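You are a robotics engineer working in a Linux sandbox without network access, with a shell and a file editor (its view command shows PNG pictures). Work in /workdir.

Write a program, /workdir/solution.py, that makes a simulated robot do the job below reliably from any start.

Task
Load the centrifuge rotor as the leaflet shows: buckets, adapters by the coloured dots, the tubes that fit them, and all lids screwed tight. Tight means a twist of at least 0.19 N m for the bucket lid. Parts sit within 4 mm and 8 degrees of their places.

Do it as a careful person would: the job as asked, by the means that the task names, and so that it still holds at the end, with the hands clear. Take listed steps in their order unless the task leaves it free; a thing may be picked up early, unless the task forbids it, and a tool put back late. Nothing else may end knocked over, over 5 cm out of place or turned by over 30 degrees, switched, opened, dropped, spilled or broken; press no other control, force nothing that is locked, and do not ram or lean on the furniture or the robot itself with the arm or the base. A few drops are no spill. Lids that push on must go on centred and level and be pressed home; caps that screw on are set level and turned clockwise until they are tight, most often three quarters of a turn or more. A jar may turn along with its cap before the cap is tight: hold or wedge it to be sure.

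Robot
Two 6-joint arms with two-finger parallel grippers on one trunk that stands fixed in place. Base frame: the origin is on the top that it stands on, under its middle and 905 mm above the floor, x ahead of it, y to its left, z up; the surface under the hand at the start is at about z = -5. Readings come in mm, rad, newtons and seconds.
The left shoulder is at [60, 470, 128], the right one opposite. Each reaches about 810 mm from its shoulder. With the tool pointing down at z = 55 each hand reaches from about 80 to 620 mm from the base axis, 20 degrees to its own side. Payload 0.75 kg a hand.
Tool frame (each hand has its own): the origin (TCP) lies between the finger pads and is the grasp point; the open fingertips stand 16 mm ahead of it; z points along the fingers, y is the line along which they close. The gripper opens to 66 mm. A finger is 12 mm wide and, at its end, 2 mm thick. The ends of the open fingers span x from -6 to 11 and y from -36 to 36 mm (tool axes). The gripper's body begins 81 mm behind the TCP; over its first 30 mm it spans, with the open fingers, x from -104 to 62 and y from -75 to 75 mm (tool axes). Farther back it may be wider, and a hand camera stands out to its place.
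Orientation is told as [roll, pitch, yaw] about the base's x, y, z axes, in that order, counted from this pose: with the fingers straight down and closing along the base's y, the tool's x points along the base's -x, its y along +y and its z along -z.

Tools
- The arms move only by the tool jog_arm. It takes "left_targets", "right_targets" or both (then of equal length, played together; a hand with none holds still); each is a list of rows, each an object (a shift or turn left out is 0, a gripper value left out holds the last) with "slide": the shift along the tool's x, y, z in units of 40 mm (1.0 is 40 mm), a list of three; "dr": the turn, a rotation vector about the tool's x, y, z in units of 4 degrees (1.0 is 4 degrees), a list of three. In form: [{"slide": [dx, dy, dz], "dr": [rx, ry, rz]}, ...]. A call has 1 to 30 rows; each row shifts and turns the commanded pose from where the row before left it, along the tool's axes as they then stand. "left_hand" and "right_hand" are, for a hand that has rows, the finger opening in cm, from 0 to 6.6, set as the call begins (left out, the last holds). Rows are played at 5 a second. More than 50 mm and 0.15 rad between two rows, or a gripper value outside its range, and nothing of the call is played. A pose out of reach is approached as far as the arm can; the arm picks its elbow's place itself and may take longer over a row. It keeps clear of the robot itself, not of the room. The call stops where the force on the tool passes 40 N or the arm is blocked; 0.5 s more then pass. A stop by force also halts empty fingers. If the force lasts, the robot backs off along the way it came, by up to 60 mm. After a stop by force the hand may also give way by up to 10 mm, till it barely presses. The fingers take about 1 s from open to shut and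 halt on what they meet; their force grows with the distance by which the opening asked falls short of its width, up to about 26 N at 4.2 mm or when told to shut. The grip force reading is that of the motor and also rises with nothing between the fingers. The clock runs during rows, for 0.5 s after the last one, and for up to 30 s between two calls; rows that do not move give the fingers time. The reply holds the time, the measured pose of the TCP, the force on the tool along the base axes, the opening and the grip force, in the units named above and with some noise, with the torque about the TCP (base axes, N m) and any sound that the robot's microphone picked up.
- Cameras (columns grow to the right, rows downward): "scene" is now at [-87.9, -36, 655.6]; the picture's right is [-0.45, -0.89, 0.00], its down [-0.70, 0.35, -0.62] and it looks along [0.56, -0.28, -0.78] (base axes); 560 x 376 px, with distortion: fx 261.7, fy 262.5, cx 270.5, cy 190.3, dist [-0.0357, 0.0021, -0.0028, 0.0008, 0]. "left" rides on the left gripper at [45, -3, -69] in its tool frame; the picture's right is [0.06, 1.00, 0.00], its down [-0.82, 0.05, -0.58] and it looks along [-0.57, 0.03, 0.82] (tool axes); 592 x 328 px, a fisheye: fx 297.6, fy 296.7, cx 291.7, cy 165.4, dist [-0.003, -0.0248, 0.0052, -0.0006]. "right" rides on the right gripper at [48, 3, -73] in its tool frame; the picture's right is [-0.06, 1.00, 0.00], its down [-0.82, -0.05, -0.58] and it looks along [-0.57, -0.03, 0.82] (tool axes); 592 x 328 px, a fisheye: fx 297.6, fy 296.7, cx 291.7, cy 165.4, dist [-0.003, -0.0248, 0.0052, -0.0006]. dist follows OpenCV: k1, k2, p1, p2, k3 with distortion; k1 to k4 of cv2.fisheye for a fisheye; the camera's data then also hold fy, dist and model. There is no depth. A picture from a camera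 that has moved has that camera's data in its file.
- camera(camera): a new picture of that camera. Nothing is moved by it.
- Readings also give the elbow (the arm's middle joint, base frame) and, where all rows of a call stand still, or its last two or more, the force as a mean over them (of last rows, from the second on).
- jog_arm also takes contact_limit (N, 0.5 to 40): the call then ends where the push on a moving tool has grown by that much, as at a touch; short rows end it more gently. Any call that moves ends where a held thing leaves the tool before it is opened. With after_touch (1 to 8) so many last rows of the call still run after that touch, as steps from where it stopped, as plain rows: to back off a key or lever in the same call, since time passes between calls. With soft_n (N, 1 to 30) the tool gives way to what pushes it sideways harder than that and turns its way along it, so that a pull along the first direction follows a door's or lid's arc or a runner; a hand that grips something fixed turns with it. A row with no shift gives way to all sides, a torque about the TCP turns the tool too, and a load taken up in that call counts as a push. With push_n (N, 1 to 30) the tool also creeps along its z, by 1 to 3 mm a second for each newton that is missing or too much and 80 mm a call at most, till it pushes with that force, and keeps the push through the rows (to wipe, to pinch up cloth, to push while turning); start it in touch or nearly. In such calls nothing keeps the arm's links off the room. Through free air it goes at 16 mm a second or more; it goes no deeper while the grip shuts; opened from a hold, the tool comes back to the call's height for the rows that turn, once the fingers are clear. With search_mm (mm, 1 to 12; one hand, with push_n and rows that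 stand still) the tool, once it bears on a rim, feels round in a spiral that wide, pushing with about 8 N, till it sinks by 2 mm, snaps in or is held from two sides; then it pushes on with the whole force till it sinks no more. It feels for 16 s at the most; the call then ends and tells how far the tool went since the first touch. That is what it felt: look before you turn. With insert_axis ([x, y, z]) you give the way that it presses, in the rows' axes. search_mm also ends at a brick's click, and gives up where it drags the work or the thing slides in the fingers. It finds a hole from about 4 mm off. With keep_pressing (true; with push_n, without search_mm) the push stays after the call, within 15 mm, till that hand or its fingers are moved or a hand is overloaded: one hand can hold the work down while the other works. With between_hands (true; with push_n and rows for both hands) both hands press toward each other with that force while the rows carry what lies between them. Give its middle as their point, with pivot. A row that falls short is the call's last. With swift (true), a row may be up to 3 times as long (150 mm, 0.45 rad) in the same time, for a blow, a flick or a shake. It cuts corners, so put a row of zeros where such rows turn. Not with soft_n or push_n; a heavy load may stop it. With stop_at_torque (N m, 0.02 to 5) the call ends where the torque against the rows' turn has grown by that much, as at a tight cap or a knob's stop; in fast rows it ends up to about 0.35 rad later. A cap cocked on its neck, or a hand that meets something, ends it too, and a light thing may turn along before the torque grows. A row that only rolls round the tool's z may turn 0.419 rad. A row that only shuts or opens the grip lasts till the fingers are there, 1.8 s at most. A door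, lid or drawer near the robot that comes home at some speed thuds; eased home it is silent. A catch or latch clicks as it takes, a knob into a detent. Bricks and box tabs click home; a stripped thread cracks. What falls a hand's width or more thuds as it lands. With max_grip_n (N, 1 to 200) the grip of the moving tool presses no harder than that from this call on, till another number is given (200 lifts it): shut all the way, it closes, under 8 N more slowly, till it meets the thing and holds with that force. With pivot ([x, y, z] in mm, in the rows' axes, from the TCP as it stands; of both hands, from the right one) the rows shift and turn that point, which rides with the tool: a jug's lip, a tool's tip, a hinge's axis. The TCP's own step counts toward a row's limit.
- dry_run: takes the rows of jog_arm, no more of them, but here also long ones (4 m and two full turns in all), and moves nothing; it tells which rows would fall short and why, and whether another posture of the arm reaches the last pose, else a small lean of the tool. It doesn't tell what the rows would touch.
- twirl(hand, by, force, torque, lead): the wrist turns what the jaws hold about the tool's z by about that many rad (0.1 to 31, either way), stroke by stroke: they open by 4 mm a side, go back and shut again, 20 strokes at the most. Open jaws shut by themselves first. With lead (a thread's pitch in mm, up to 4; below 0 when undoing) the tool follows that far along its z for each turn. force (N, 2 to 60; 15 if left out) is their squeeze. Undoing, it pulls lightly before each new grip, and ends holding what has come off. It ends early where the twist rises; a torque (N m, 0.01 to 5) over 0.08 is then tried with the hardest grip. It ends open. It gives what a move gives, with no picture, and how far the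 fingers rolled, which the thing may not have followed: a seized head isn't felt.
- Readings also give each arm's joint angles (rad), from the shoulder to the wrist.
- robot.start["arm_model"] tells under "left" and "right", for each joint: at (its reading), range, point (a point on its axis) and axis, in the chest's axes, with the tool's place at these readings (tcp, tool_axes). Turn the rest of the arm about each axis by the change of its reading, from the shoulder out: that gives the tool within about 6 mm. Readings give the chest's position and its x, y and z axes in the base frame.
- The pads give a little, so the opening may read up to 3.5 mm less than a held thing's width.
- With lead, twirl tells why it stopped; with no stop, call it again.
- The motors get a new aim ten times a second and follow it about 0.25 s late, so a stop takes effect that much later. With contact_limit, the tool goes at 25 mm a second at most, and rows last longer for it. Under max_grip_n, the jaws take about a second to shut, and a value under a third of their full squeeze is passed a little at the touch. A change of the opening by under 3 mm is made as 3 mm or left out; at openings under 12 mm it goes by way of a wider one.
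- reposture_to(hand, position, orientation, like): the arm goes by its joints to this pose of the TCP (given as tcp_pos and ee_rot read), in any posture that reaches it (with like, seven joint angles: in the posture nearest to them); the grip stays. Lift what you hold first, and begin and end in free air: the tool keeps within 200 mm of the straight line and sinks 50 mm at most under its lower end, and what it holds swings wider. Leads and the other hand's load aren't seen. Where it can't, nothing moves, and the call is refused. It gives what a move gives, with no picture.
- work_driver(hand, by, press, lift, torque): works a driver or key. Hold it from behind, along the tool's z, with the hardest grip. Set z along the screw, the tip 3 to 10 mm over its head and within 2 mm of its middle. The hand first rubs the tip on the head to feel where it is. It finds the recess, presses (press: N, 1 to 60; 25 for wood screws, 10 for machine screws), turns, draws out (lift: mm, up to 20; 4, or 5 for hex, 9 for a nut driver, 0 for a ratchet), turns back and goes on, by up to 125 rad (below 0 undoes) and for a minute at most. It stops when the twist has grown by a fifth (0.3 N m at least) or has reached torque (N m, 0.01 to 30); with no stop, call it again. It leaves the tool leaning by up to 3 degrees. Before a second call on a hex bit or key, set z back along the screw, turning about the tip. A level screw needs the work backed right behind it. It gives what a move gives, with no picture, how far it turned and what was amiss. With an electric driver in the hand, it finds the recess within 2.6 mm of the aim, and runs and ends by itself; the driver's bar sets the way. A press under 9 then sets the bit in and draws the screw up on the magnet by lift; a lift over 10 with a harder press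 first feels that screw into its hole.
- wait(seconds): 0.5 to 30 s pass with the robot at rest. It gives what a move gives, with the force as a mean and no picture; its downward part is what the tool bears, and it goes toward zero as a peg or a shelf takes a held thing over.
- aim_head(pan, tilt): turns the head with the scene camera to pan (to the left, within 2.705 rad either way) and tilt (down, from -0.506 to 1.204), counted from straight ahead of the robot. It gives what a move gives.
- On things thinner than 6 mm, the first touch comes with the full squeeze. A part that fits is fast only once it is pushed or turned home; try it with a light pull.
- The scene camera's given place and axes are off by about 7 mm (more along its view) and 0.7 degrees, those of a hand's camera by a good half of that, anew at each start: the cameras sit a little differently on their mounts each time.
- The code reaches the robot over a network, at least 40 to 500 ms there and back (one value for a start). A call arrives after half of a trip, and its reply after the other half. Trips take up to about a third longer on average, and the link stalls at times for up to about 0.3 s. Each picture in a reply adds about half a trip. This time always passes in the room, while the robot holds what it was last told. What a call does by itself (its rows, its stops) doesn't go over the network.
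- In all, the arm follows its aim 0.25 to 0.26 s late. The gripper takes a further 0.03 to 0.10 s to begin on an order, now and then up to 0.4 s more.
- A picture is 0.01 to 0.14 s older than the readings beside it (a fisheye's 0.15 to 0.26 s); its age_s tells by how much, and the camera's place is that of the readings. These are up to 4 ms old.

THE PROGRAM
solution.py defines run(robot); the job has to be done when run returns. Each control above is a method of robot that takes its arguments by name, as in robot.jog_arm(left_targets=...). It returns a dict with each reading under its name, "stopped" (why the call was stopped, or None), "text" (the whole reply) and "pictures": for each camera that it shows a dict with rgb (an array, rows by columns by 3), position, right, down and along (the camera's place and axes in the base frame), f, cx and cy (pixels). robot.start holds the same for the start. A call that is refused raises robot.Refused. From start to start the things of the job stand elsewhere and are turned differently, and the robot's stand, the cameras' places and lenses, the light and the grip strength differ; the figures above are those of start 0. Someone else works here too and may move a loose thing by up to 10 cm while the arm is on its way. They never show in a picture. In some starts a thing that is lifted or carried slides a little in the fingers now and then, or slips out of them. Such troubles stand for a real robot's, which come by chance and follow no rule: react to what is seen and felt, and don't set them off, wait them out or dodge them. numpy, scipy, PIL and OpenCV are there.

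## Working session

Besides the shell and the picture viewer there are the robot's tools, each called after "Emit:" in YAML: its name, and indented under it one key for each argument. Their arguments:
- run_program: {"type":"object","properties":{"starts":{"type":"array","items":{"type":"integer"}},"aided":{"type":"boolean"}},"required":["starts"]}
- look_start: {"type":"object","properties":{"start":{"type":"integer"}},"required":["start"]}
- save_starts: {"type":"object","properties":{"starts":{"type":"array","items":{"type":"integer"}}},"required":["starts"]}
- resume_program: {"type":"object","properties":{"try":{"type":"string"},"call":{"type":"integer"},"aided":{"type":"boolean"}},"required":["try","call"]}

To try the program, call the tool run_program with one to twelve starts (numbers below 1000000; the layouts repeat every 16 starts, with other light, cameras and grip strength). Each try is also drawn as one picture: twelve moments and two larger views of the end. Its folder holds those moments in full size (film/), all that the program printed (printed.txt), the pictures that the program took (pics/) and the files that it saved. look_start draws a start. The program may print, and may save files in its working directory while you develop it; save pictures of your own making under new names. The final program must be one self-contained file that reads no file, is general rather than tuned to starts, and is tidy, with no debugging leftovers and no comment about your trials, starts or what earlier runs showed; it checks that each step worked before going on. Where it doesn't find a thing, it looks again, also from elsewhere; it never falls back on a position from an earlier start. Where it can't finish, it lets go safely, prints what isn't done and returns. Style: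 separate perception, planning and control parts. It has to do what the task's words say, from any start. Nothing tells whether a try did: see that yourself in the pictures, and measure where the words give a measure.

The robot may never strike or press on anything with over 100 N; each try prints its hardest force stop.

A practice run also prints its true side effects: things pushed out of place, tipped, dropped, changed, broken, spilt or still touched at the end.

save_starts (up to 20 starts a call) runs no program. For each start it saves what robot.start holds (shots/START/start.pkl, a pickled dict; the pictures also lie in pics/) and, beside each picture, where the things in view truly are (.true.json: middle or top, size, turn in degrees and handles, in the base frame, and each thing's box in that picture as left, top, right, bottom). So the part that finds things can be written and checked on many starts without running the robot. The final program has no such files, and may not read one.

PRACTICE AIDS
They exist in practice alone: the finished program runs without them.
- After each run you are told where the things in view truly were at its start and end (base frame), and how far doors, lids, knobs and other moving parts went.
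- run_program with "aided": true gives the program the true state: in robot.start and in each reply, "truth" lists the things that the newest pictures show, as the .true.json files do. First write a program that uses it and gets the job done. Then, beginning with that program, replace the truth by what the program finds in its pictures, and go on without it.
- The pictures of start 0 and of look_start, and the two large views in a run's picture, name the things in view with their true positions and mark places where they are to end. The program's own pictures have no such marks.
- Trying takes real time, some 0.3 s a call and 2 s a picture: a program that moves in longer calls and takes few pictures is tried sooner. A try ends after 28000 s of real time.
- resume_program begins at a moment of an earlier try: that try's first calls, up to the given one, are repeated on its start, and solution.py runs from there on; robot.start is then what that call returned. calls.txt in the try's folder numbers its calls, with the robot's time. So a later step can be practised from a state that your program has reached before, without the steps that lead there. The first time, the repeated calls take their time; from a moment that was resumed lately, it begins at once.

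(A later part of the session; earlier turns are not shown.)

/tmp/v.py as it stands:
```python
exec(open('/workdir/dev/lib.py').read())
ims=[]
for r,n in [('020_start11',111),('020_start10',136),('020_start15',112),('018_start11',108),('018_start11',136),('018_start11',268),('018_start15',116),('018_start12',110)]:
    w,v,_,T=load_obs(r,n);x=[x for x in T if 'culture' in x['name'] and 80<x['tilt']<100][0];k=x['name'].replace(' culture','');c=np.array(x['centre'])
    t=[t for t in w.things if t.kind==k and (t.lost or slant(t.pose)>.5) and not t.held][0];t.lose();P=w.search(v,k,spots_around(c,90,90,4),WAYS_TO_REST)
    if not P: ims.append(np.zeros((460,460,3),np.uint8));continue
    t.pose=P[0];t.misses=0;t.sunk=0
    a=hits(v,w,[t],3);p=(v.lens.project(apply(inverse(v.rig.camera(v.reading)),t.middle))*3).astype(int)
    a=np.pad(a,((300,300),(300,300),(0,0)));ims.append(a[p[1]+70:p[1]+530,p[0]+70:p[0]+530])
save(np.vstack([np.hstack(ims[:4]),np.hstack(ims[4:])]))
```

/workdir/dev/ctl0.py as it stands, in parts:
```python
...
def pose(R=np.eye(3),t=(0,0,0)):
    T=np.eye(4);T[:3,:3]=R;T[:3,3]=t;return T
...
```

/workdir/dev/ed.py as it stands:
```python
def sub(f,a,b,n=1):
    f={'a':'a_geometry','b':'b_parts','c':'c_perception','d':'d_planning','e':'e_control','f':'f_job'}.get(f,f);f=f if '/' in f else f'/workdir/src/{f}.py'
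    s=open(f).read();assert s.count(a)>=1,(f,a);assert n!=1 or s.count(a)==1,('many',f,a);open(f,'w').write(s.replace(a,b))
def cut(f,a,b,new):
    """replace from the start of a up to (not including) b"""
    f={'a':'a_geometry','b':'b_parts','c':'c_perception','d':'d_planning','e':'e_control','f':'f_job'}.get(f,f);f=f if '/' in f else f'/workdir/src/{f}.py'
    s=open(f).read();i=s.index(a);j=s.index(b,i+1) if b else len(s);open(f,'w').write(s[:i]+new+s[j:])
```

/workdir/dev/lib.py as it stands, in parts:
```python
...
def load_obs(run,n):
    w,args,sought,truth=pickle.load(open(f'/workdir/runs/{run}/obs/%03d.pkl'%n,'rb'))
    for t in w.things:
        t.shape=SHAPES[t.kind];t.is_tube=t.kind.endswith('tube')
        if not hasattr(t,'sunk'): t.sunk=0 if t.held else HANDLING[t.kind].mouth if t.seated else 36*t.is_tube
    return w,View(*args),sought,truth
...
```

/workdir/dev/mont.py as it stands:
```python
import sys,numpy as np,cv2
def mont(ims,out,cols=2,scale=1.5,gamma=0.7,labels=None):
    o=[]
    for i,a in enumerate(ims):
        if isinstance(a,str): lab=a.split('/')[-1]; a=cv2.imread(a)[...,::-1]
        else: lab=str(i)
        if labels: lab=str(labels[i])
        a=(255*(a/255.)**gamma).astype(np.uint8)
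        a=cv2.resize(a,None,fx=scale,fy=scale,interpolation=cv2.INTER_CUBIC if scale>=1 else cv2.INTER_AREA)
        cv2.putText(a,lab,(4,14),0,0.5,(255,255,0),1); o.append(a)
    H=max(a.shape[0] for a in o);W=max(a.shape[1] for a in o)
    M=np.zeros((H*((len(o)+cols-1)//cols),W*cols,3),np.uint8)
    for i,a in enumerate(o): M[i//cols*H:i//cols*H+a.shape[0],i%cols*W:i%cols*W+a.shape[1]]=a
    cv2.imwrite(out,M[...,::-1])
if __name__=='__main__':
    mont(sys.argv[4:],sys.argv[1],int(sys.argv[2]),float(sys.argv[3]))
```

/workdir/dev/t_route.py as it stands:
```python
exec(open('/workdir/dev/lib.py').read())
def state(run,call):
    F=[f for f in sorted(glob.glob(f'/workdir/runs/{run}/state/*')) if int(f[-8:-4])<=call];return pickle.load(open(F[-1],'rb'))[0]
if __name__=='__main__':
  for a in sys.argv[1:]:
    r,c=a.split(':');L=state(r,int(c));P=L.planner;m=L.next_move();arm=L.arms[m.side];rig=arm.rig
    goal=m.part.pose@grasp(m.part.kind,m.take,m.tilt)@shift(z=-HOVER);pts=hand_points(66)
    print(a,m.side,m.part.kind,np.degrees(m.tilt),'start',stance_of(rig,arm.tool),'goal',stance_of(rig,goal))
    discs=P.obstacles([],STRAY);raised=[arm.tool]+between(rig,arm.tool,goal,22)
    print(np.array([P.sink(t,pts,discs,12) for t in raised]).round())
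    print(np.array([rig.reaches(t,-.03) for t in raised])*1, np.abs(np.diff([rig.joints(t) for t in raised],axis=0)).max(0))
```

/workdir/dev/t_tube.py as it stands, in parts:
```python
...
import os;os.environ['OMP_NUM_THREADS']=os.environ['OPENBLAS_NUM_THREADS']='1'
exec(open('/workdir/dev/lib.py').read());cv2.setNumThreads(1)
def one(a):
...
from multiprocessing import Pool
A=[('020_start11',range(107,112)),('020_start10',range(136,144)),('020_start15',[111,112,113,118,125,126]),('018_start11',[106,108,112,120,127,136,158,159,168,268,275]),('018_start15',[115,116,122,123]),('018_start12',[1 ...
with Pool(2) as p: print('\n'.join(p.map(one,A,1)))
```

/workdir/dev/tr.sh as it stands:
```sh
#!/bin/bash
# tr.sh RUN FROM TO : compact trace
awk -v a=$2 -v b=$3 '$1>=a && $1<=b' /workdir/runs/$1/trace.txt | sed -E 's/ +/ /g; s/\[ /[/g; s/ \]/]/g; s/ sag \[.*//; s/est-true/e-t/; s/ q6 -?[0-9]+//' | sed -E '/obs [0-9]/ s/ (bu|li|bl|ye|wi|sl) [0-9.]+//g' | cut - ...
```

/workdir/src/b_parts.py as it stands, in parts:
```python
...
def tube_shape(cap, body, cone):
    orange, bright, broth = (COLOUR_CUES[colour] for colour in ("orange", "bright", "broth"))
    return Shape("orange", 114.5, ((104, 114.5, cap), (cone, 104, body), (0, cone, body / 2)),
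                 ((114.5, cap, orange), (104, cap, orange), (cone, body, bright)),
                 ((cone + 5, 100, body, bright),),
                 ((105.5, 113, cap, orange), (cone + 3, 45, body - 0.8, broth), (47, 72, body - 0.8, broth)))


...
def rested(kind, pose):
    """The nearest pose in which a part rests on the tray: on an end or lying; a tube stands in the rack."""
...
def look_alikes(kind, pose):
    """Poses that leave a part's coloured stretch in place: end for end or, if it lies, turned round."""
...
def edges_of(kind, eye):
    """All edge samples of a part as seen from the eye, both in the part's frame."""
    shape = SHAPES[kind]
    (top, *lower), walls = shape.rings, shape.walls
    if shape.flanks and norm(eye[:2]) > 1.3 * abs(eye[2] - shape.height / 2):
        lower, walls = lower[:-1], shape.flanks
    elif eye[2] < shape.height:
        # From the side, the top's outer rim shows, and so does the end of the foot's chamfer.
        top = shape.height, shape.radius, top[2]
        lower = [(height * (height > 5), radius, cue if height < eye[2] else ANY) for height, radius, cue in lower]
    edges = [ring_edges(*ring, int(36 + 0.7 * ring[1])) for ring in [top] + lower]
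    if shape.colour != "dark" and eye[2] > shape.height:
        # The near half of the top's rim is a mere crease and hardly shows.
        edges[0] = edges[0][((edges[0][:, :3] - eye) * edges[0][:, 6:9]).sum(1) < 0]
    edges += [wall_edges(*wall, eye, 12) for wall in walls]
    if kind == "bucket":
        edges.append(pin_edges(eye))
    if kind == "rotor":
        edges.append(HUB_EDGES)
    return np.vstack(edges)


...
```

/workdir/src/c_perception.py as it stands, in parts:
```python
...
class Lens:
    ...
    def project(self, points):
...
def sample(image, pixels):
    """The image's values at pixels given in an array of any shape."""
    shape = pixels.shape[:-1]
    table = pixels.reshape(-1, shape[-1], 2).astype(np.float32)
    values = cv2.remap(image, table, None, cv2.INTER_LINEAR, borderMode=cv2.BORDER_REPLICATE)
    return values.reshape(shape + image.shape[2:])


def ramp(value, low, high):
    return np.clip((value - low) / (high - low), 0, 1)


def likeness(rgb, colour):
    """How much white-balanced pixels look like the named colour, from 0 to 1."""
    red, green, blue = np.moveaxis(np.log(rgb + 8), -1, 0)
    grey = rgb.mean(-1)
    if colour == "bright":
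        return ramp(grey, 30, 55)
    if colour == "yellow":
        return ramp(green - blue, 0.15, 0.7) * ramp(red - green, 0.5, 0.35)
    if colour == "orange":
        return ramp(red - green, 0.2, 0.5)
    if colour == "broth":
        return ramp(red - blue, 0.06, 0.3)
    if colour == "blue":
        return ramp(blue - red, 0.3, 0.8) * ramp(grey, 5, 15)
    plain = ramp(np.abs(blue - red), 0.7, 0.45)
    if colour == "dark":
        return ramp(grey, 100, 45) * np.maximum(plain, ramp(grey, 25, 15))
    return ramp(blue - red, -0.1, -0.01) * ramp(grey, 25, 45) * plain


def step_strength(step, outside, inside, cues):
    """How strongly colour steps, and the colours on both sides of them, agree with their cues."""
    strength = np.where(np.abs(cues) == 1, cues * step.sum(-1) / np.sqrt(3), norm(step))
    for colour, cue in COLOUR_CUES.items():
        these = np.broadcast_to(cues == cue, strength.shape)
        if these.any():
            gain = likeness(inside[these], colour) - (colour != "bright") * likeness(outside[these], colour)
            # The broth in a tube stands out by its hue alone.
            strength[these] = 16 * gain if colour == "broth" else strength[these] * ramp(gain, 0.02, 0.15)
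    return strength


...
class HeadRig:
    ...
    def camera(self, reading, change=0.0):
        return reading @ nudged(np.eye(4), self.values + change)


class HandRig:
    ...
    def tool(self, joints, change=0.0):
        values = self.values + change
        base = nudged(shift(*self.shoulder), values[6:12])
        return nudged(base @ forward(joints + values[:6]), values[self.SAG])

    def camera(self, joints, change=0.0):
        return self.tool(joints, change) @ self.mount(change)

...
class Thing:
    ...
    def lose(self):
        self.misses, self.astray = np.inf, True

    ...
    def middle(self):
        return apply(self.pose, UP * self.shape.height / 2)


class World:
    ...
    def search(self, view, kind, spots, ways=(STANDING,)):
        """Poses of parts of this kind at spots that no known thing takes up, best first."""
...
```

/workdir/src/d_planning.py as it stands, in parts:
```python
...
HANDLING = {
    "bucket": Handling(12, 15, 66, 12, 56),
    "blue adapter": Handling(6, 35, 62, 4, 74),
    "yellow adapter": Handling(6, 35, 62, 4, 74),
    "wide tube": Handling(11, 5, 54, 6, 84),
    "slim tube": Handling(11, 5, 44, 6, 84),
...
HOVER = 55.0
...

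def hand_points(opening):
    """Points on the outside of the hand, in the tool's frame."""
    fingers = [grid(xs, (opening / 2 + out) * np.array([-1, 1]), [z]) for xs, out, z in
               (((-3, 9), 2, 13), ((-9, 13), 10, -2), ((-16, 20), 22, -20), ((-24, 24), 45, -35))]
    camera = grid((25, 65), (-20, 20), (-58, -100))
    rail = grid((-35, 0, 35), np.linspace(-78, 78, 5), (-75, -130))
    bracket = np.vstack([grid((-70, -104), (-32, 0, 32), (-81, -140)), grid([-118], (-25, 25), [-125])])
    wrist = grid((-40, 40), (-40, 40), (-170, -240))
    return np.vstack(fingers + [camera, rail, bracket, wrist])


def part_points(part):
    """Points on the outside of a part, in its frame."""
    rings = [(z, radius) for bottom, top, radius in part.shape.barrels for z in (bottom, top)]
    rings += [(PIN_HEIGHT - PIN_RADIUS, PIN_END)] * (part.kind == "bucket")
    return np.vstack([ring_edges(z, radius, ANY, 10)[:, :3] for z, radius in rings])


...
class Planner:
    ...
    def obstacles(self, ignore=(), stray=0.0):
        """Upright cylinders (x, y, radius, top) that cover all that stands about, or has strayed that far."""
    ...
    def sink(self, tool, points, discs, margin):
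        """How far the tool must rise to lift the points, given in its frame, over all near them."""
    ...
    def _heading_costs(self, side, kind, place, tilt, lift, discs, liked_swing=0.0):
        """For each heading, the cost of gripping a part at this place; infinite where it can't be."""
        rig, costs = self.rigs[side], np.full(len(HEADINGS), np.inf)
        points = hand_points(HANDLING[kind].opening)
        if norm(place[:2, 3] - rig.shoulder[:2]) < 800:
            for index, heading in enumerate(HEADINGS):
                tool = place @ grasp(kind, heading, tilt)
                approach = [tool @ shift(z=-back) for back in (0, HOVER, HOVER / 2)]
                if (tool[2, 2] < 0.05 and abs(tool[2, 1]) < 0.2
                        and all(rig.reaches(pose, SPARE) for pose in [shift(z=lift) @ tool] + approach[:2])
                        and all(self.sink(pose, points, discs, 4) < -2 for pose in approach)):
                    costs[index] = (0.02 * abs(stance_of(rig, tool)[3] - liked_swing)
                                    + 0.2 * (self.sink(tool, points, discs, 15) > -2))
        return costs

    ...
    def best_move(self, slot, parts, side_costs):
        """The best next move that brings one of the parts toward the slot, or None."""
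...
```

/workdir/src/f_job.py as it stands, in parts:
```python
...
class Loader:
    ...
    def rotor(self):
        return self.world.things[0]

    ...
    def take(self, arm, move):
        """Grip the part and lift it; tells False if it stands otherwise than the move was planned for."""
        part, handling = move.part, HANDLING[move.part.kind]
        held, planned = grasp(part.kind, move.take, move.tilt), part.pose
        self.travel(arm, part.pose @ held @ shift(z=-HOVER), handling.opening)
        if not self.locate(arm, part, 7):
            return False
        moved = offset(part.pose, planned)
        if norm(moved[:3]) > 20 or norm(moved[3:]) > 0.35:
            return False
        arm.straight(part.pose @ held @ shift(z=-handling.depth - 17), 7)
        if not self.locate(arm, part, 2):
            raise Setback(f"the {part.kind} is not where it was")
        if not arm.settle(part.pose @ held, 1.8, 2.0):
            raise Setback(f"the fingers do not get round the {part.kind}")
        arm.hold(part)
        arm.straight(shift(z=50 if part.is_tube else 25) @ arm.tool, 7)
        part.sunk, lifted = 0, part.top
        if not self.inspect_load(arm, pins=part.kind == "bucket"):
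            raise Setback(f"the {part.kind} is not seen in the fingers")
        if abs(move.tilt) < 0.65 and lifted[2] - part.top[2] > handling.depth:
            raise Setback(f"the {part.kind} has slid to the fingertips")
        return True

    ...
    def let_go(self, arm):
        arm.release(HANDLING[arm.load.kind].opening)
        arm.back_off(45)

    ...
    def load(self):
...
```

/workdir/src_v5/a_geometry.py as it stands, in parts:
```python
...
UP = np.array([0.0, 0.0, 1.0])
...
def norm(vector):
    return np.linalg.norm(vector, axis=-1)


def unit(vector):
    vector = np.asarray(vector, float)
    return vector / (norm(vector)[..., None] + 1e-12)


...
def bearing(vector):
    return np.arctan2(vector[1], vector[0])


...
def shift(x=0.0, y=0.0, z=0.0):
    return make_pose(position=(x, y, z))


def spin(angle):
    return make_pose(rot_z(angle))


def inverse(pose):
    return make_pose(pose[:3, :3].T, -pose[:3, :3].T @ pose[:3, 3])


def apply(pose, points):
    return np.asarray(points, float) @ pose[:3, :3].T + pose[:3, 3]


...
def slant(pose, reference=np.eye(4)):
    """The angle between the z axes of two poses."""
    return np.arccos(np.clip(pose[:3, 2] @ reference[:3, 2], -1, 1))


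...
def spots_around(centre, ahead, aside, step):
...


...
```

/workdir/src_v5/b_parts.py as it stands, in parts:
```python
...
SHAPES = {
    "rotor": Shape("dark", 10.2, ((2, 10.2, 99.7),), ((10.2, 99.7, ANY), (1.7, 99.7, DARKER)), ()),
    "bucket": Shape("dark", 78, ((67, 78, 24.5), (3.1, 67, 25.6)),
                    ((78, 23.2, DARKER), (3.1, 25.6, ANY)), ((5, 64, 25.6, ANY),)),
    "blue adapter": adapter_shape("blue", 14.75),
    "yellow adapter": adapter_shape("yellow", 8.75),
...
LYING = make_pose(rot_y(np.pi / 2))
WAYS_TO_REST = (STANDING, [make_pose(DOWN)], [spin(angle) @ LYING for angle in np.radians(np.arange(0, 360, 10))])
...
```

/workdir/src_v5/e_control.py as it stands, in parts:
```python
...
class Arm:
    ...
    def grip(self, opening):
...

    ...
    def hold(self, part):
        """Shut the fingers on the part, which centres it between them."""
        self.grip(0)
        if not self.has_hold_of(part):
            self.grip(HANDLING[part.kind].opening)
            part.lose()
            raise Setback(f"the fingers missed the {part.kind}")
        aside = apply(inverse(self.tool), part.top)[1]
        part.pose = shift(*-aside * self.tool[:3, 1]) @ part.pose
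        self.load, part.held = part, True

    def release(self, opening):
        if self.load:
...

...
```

View /tmp/o.png

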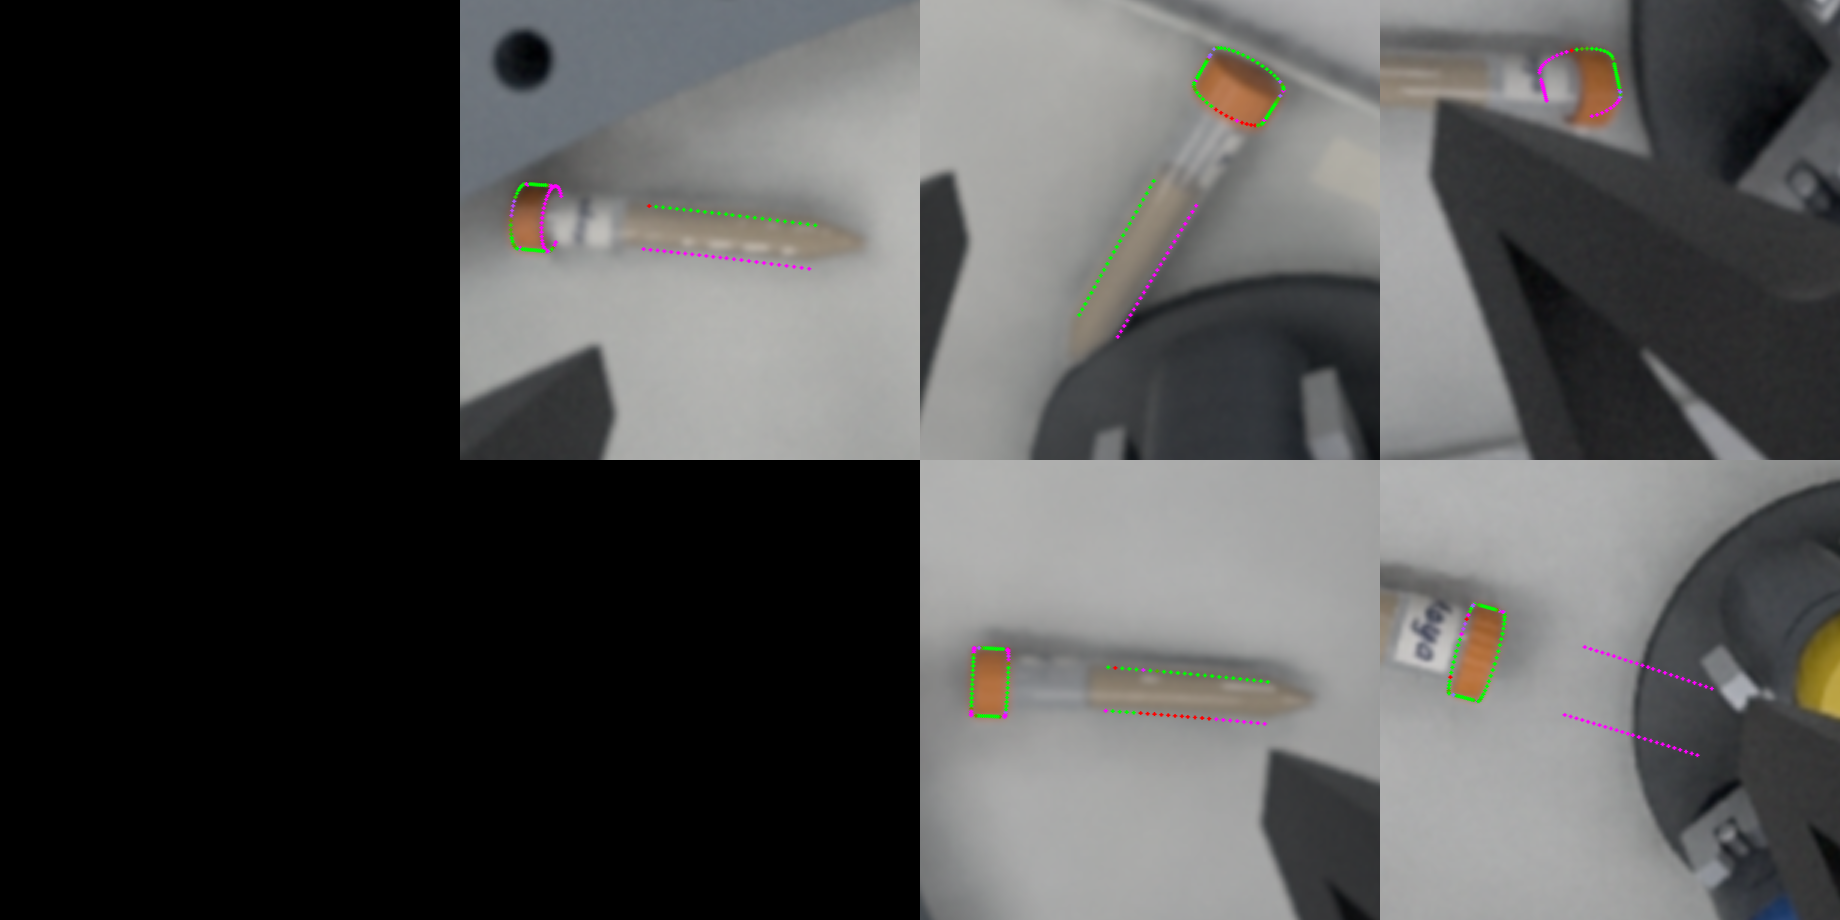

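```bash
cd /workdir && cat > /tmp/e1.py <<'EOF'
exec(open('/workdir/dev/ed.py').read())
sub('b','    elif eye[2] < shape.height:','    if eye[2] < shape.height:')
sub('c','ramp(red - blue, 0.06, 0.3)','ramp(red - blue, -0.1, 0.5)')
sub('c','16 * gain','35 * gain')
EOF
python3 /tmp/e1.py; cat > /tmp/w.py <<'EOF'
exec(open('/workdir/dev/lib.py').read())
for r,n in [('020_start10',136),('020_start15',112),('018_start11',112),('018_start15',116),('018_start12',110)]:
    w,v,_,T=load_obs(r,n);x=[x for x in T if 'culture' in x['name'] and 80<x['tilt']<100][0];k=x['name'].replace(' culture','');c=np.array(x['centre'])
    t=[t for t in w.things if t.kind==k and (t.lost or slant(t.pose)>.5) and not t.held][0];t.lose();P=w.search(v,k,spots_around(c,90,90,4),WAYS_TO_REST)[0]
    if norm(apply(P,UP*57)-c)>50: P=look_alikes(k,P)[90]
    s=unit(np.cross(P[:3,2],v.rig.camera(v.reading)[:3,3]-P[:3,3]));ys=np.arange(-18,18.1,1)
    pts=apply(P,UP*np.arange(30,60,2)[:,None])[:,None]+s*ys[:,None]
    im=np.log(sample(v.image,v.lens.project(apply(inverse(v.rig.camera(v.reading)),pts))).mean(0)+8)
    print(r,k,' '.join('%d'%z for z in 100*(im[:,0]-im[:,2])))
EOF
python3 /tmp/w.py
```

```text
020_start10 slim tube 2 2 2 1 1 1 1 1 1 2 3 7 12 16 19 21 24 27 28 28 27 25 24 21 17 11 6 2 0 0 0 0 0 0 0 0 0
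020_start15 slim tube 1 1 1 1 0 0 0 0 0 1 4 10 15 20 23 24 24 24 24 23 22 20 19 16 12 7 3 0 -1 -1 0 -1 -1 -1 -2 -2 -2
018_start11 slim tube 0 -1 -1 -1 -1 -1 -1 -1 -1 0 4 9 16 22 26 28 28 28 28 28 27 26 25 22 16 9 3 0 0 0 0 0 0 0 0 0 0
018_start15 slim tube 0 0 0 0 0 0 0 0 0 0 3 9 16 22 25 24 24 25 26 26 24 23 21 19 15 9 4 0 -2 -2 -2 -1 0 0 0 0 0
018_start12 wide tube 0 1 1 3 6 11 16 21 25 27 28 29 29 28 28 28 28 28 27 25 20 15 14 16 20 24 26 27 26 22 15 8 3 0 0 0 0
```

```bash
cd /workdir && sed -i 's/body - 0.8/body - 1.3/g' src/b_parts.py; python3 dev/t_tube.py; python3 /tmp/v.py
```

```text
020_start11: S107 d5 a-160; h108; h109; h110; h111 d5 a-160R>-160 m0.83
020_start10: h136 d4 a-37>-38 m0.62; h137 d5 a-37>-37 m0.57; h138 d4 a-42>-36 m0.47; h139 d3 a-43>-40 m0.53; h140; h141 d5 a-37>-38 m0.70; h142 d5 a-38>-38 m0.55; h143
020_start15: S111 d2 a-176; h112 d2 a-176>-175 m0.90; h113; h118 d102 a3>4 m0.67; h125 d101 a7>5 m0.56; h126
018_start11: S106; h108 d4 a79>80 m0.84; h112 d3 a79>81 m0.77; h120 d5 a78>78 m0.79; h127 d4 a78>78 m0.81; h136 d5 a77>77 m0.82; h158 d4 a77>77 m0.83; h159 d3 a76>77 m0.82; h168 d3 a76>77 m0.79; h268 d5 a73>73 m0.79; h275
018_start15: S115 d3 a-100; h116 d2 a-100>-100 m0.79; S122 d4 a-96; h123 d2 a-98>-98 m0.67
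018_start12: S109 d2 a81; h110 d3 a84>84 m0.80; h116 d3 a84>84 m0.81
```

View /tmp/o.png

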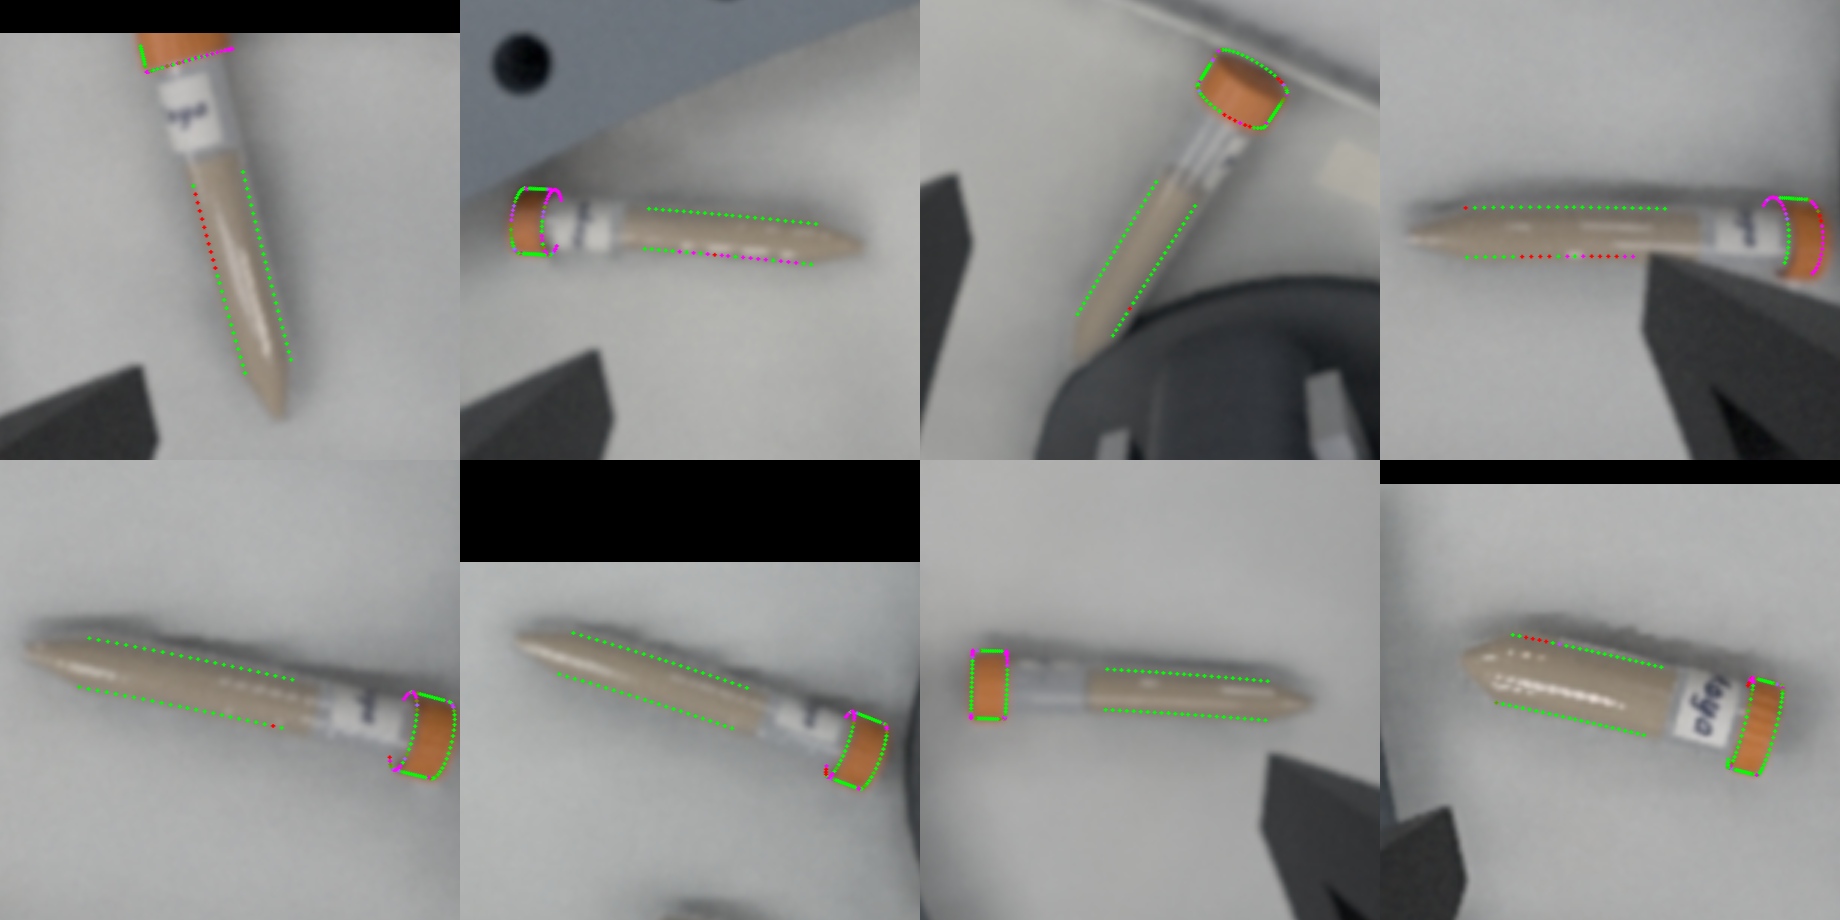

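```bash
cd /workdir && cat dev/t_right.py; cat > dev/t_case.py <<'EOF'
import os;os.environ['OMP_NUM_THREADS']=os.environ['OPENBLAS_NUM_THREADS']='1'
_n=__name__;__name__='x';exec(open('/workdir/dev/t_route.py').read());__name__=_n
C=[('020_start11',302,'slim tube',(235,-485),-160),('020_start10',408,'slim tube',(248,-230),-38),('020_start15',302,'slim tube',(272,-341),-175),('020_start6',562,None,0,0),('020_start0',441,None,0,0)]
def one(a):
    r,c,k,xy,ang=a;L=state(r,c)
    if k:
        t=[t for t in L.world.things if t.lost][0];t.misses=0;t.pose=rested(k,shift(*xy)@spin(np.radians(ang))@LYING@shift(z=-57))
    else: t=[t for t in L.world.things if slant(t.pose)>.5][0]
    s='%s %s uv %s dir %.0f d_rotor %.0f: '%(r,t.kind,apply(inverse(L.planner.tray),t.middle).round(),np.degrees(bearing(t.pose[:,2])),norm((t.middle-L.rotor.middle)[:2]))
    for _ in range(5):
        M=[m for sl in L.slots if (m:=L.planner.best_move(sl,[t],dict(left=0,right=0)))]
        if not M: s+='NONE';break
        m=M[0];s+='%s %s %.0f>%s; '%(m.side[0],m.part.kind[:2],np.degrees(m.tilt),'slot' if m.slot else 'up' if slant(m.spot)<.5 else 'lie')
        if m.slot: break
        m.part.pose=m.spot
    return s
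from multiprocessing import Pool
with Pool(2) as p: print('\n'.join(p.map(one,C,1)))
EOF
python3 dev/t_case.py;  dev/tr.sh 020_start6 422 564 | cut -c1-150 | grep -E "> take|SETBACK|SOUND|> set_down" | head -30;  dev/tr.sh 020_start0 305 444 | cut -c1-150 | grep -E "> take|SETBACK|SOUND|> set_down" | head -30
```

```text
"""coverage of the righting planner over random fallen poses"""
import os;os.environ['OMP_NUM_THREADS']=os.environ['OPENBLAS_NUM_THREADS']='1'
exec(open('/workdir/dev/lib.py').read())
def one(seed):
    rg=np.random.default_rng(seed);st=[0,3,5,6][seed%4];F=sorted(glob.glob(f'/tmp/mock{st}/state/*'))
    while 1:
        L,_=pickle.load(open(F[rg.integers(len(F))],'rb'));P=L.planner;lv=min(len(s.parts) for s in L.slots)
        if lv<4: break
    S=[s for s in L.slots if len(s.parts)==lv];part=rg.choice([t for t in L.world.things if not t.seated and t.kind in[s.wanted for s in S]]);part.astray=True
    att='u' if rg.random()<.2 and not part.is_tube else 'l';c=part.middle[:2]+(L.rotor.middle[:2]-part.middle[:2])*rg.random()*.7
    while 1:
        p=c+rg.normal(size=2)*60;part.pose=rested(part.kind,shift(*p)@spin(rg.uniform(0,7))@{'u':make_pose(DOWN),'l':LYING}[att]@shift(z=-part.shape.height/2))
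        d=P.obstacles([part]);pts=apply(part.pose,part_points(part));uv=apply(inverse(P.tray),pts)
        if (norm(np.r_[pts,[part.middle]][:,None,:2]-d[:,:2])-d[:,2]).min()>1 and (abs(uv[:,:2])<TRAY_HALF).all(): break
    out='%d %s %s uv %s d %.0f:'%(st,part.kind,att,apply(inverse(P.tray),part.middle)[:2].round(),min(norm(part.middle[:2]-s[:2]) for s in SHOULDERS.values()));t0=time.time()
    for _ in range(9):
        ms=[m for s in S if (m:=P.best_move(s,[part],dict(left=0,right=0)))]
        if not ms:
            ok=[(sd[0],round(np.degrees(t))) for sd in P.rigs for t in SIDE_TILTS if np.isfinite(P._heading_costs(sd,part.kind,part.pose,t,60,d)).any()]
            ok2=[(sd[0],round(np.degrees(t))) for sd in P.rigs for t in SIDE_TILTS if np.isfinite(P._heading_costs(sd,part.kind,part.pose,t,60,d[:1])).any()]
            return 0,out+' takes %s free %s gap %.0f'%(' '.join('%s%d'%x for x in ok),len(ok2),(norm(pts[:,None,:2]-d[:,:2])-d[:,2]).min())
        m=max(ms,key=lambda m:m.cost)
        if m.part is not part: out+=' cC';m.part.pose=m.spot;continue
        out+=' %s%.0f>%s'%(m.side[0],np.degrees(m.tilt),'slot' if m.slot else 'up' if m.spot[2,2]>.5 else 'lie')
        if m.slot or m.spot[2,2]>.5: return 1,out+' %.0fs'%(time.time()-t0)
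        part.pose=m.spot@spin(m.put-m.take)
    return 0,out+' LOOP'
if __name__=='__main__':
    from multiprocessing import Pool
    with Pool(2) as p: R=p.map(one,range(int(sys.argv[1])),1)
    print(sum(r[0] for r in R),'of',len(R));print('\n'.join(r[1] for r in R if not r[0]))
    import collections;print(collections.Counter(r[1].split()[1][:2]+r[1].split(' uv')[0][-2:]+''.join(x[1:] for x in r[1].split(':')[1].split()[:-1]).replace('-','') for r in R if r[0]).most_common(),max(float(r[1].split()[-1][:-1]) for r in R if r[0]))
020_start11 slim tube uv [ -96. -203.   11.] dir -160 d_rotor 222: r sl -105>lie; r sl 90>up; r sl 0>slot; 
020_start10 slim tube uv [  19. -260.   11.] dir -38 d_rotor 260: NONE
020_start15 slim tube uv [-85. -99.  11.] dir -175 d_rotor 131: r sl -75>up; r sl 0>slot; 
020_start6 slim tube uv [ -46. -104.   10.] dir 156 d_rotor 113: NONE
020_start0 yellow adapter uv [ -36. -126.   20.] dir 179 d_rotor 133: NONE
 422 SOUND DEVDROP slim tube [297. -247.8 69.9] 0.0
 422 SETBACK the right arm stopped: stopped in row 1: the held thing left the tool
 446 > take right slim tube tilt 35 cost 3.08 slot 1
 506 > take right wide tube tilt 30 cost 2.24 slot 2
 532 > take right wide tube tilt 15 cost 0.56 slot 0
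 562 SETBACK no part for the next step can be brought to the rotor
 305 SOUND DEVDROP yellow adapter [369.2 -375. 101.3] 0.0
 305 SETBACK the right arm stopped: stopped in row 1: the held thing left the tool
 318 > take right blue adapter tilt 0 cost 2.75 slot [460.0, -488.0, 1]
 326 > set_down
 334 > take right yellow adapter tilt 0 cost 6.30 slot [294.0, -109.0, 1]
 342 > set_down
 361 > take right blue adapter tilt 0 cost 6.74 slot [370.0, -118.0, 1]
 369 > set_down
 378 > take right blue adapter tilt 0 cost 0.00 slot 0
 399 > take right blue adapter tilt 0 cost 0.02 slot 2
 420 > take right yellow adapter tilt 0 cost 0.00 slot 1
 441 SETBACK no part for the next step can be brought to the rotor
```

```bash
cd /workdir && python3 - <<'EOF'
s=open('dev/t_right.py').read()
s=s.replace("        if lv<4: break","        if lv in(1,2): break")
i=s.index("    while 1:\n        p=c+");j=s.index("    out='%d")
s=s[:i]+'''    att='l';a=bearing(part.middle-L.rotor.middle)+rg.normal()*.4;rr=part.shape.barrels[part.is_tube][2]
    part.pose=rested(part.kind,shift(*L.rotor.middle[:2])@spin(a)@shift(99.7+rr+abs(rg.normal())*6,rg.uniform(-35,35))@spin(rg.choice([-1,1])*np.pi/2)@LYING@shift(z=-part.shape.height/2));d=P.obstacles([part]);pts=apply(part.pose,part_points(part))
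    for t in L.world.things[1:]:
        if t is not part and not t.seated and norm(np.r_[pts,[part.middle]][:,:2]-t.middle[:2]).min()<30: return one(seed+1000)
'''+s[j:]
open('dev/t_against.py','w').write(s)
EOF
time python3 dev/t_against.py 30 | head -1
cat > /tmp/e1.py <<'EOF'
exec(open('/workdir/dev/ed.py').read())
sub('d','''def hand_points(opening):''','''def opening_round(kind, pose):
    """How far the fingers open round a part; one that lies may have rolled close to something."""
    return HANDLING[kind].opening if abs(pose[2, 2]) > 0.7 else 2 * SHAPES[kind].radius + 11.5


def hand_points(opening):''')
sub('d','hand_points(HANDLING[kind].opening)','hand_points(opening_round(kind, place))')
sub('d','abs(tool[2, 1]) < 0.2','abs(tool[2, 1]) < 0.6')
sub('d','''                                    + 0.2 * (self.sink(tool, points, discs, 15) > -2))''','''                                    + 0.2 * (self.sink(tool, points, discs, 15) > -2) + tool[2, 1] ** 2)''')
sub('f','shift(z=-HOVER), handling.opening)','shift(z=-HOVER), opening_round(part.kind, part.pose))')
sub('f','arm.release(HANDLING[arm.load.kind].opening)','arm.release(opening_round(arm.load.kind, arm.load.pose))')
sub('e','self.grip(HANDLING[part.kind].opening)','self.grip(opening_round(part.kind, part.pose))')
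EOF
python3 /tmp/e1.py; time python3 dev/t_against.py 30 | cut -c1-600; python3 dev/t_case.py
```

```text
0 of 30
9 of 30
0 slim tube l uv [ -25. -107.] d 263: takes  free 10 gap 6
3 slim tube l uv [-68. -90.] d 217: takes  free 9 gap 12
6 blue adapter l uv [ -63. -105.] d 452: cC cC takes  free 20 gap 10
0 slim tube l uv [ -11. -113.] d 273: takes  free 4 gap 4
3 slim tube l uv [ -36. -110.] d 249: takes  free 5 gap 4
5 slim tube l uv [ -27. -111.] d 394: takes  free 10 gap 9
0 yellow adapter l uv [-86. -87.] d 216: takes r-135 free 15 gap 9
3 slim tube l uv [ 68. -96.] d 353: takes  free 4 gap 8
5 blue adapter l uv [ -40. -116.] d 382: cC cC cC takes  free 16 gap 2
6 slim tube l uv [-57. -99.] d 460: takes  free 12 gap 3
0 yellow adapter l uv [-88. -88.] d 214: takes  free 15 gap 11
0 slim tube l uv [  29. -120.] d 311: takes  free 4 gap 8
3 slim tube l uv [   8. -113.] d 293: takes  free 4 gap 7
6 wide tube l uv [ -44. -110.] d 452: takes  free 18 gap 3
3 yellow adapter l uv [ 82. -95.] d 367: takes  free 8 gap 2
0 wide tube l uv [  29. -112.] d 312: takes  free 6 gap 9
3 slim tube l uv [-102.  -41.] d 193: takes  free 13 gap -1
5 slim tube l uv [ 73. -83.] d 485: takes  free 2 gap 7
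6 blue adapter l uv [  26. -124.] d 462: cC cC cC takes  free 20 gap 2
0 slim tube l uv [100. -74.] d 391: takes  free 7 gap 22
3 slim tube l uv [   7. -109.] d 291: takes  free 4 gap 6
[('bl lCC90>lie60>up', 2), ('wi l45>slot', 2), ('ye l90>lie60>up', 2), ('ye l60>up', 1), ('bl lCC90>lie75>up', 1), ('bl l90>lie75>up', 1)] 5.0
020_start11 slim tube uv [ -96. -203.   11.] dir -160 d_rotor 222: r sl -105>lie; r sl 90>up; r sl 0>slot; 
020_start10 slim tube uv [  19. -260.   11.] dir -38 d_rotor 260: NONE
020_start15 slim tube uv [-85. -99.  11.] dir -175 d_rotor 131: r sl -75>up; r sl 0>slot; 
020_start6 slim tube uv [ -46. -104.   10.] dir 156 d_rotor 113: NONE
020_start0 yellow adapter uv [ -36. -126.   20.] dir 179 d_rotor 133: NONETraceback (most recent call last):
  File "/workdir/dev/t_against.py", line 32, in <module>
    import collections;print(collections.Counter(r[1].split()[1][:2]+r[1].split(' uv')[0][-2:]+''.join(x[1:] for x in r[1].split(':')[1].split()[:-1]).replace('-','') for r in R if r[0]).most_common(),max(float(r[1].split()[-1][:-1]) for r in R if r[0]))
                                                                                                                                                                                                         ~~~^^^^^^^^^^^^^^^^^^^^^^^^^^^^^^^^^^^^^^^^^^^^^^^^^
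ValueError: max() iterable argument is empty

real	0m19.512s
user	0m33.284s
sys	0m0.114s

real	0m29.524s
user	0m51.567s
sys	0m0.104s
```

```bash
cd /workdir && wc -l src/*.py && cat dev/mockall.sh && cat mk.py
```

```text
  147 src/a_geometry.py
  182 src/b_parts.py
  593 src/c_perception.py
  426 src/d_planning.py
  193 src/e_control.py
  537 src/f_job.py
 2078 total
#!/bin/bash
cd /workdir; export OMP_NUM_THREADS=1 OPENBLAS_NUM_THREADS=1
echo ${@:-0 1 2 3 4 5 6 7 8 10 11 12 13 14 15} | tr ' ' '\n' | xargs -P2 -I{} sh -c 'python3 dev/mock.py {} 2>&1 | grep -v "STOPPED torque" > /tmp/m{}.txt; (tail -6 /tmp/m{}.txt | grep -v -E "^calls|all four|left the tool|arm stopped"; grep "> take" /tmp/mock{}/trace.txt | sed -E "s/.*take (.)[a-z]+ (..)[a-z ]+ tilt (-?[0-9]+) cost [0-9.]+ slot (.|\[.*([01])\])$/\1:\2\3>\4/; s/\[.*([01])\]/T\1/" | tr "\n" " "; echo) > /tmp/mm{}.txt; cat /tmp/mm{}.txt'
"""mk.py final | dev [state.pkl] [extra.py]"""
import sys,glob,base64,zlib
src=''.join(open(f).read() for f in sorted(glob.glob('/workdir/src/[a-z]_*.py')))
if sys.argv[1]=='dev':
    st=[a for a in sys.argv[2:] if a.endswith('.pkl')]
    src+='\n_STATE=%r\n'%(base64.b64encode(zlib.compress(open(st[0],'rb').read())) if st else None)+open('/workdir/dev/harness.py').read()+''.join(open(a).read() for a in sys.argv[2:] if a.endswith('.py'))
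compile(src,'solution.py','exec');open('/workdir/solution.py','w').write(src);print(len(src.split('\n')),'lines')
```

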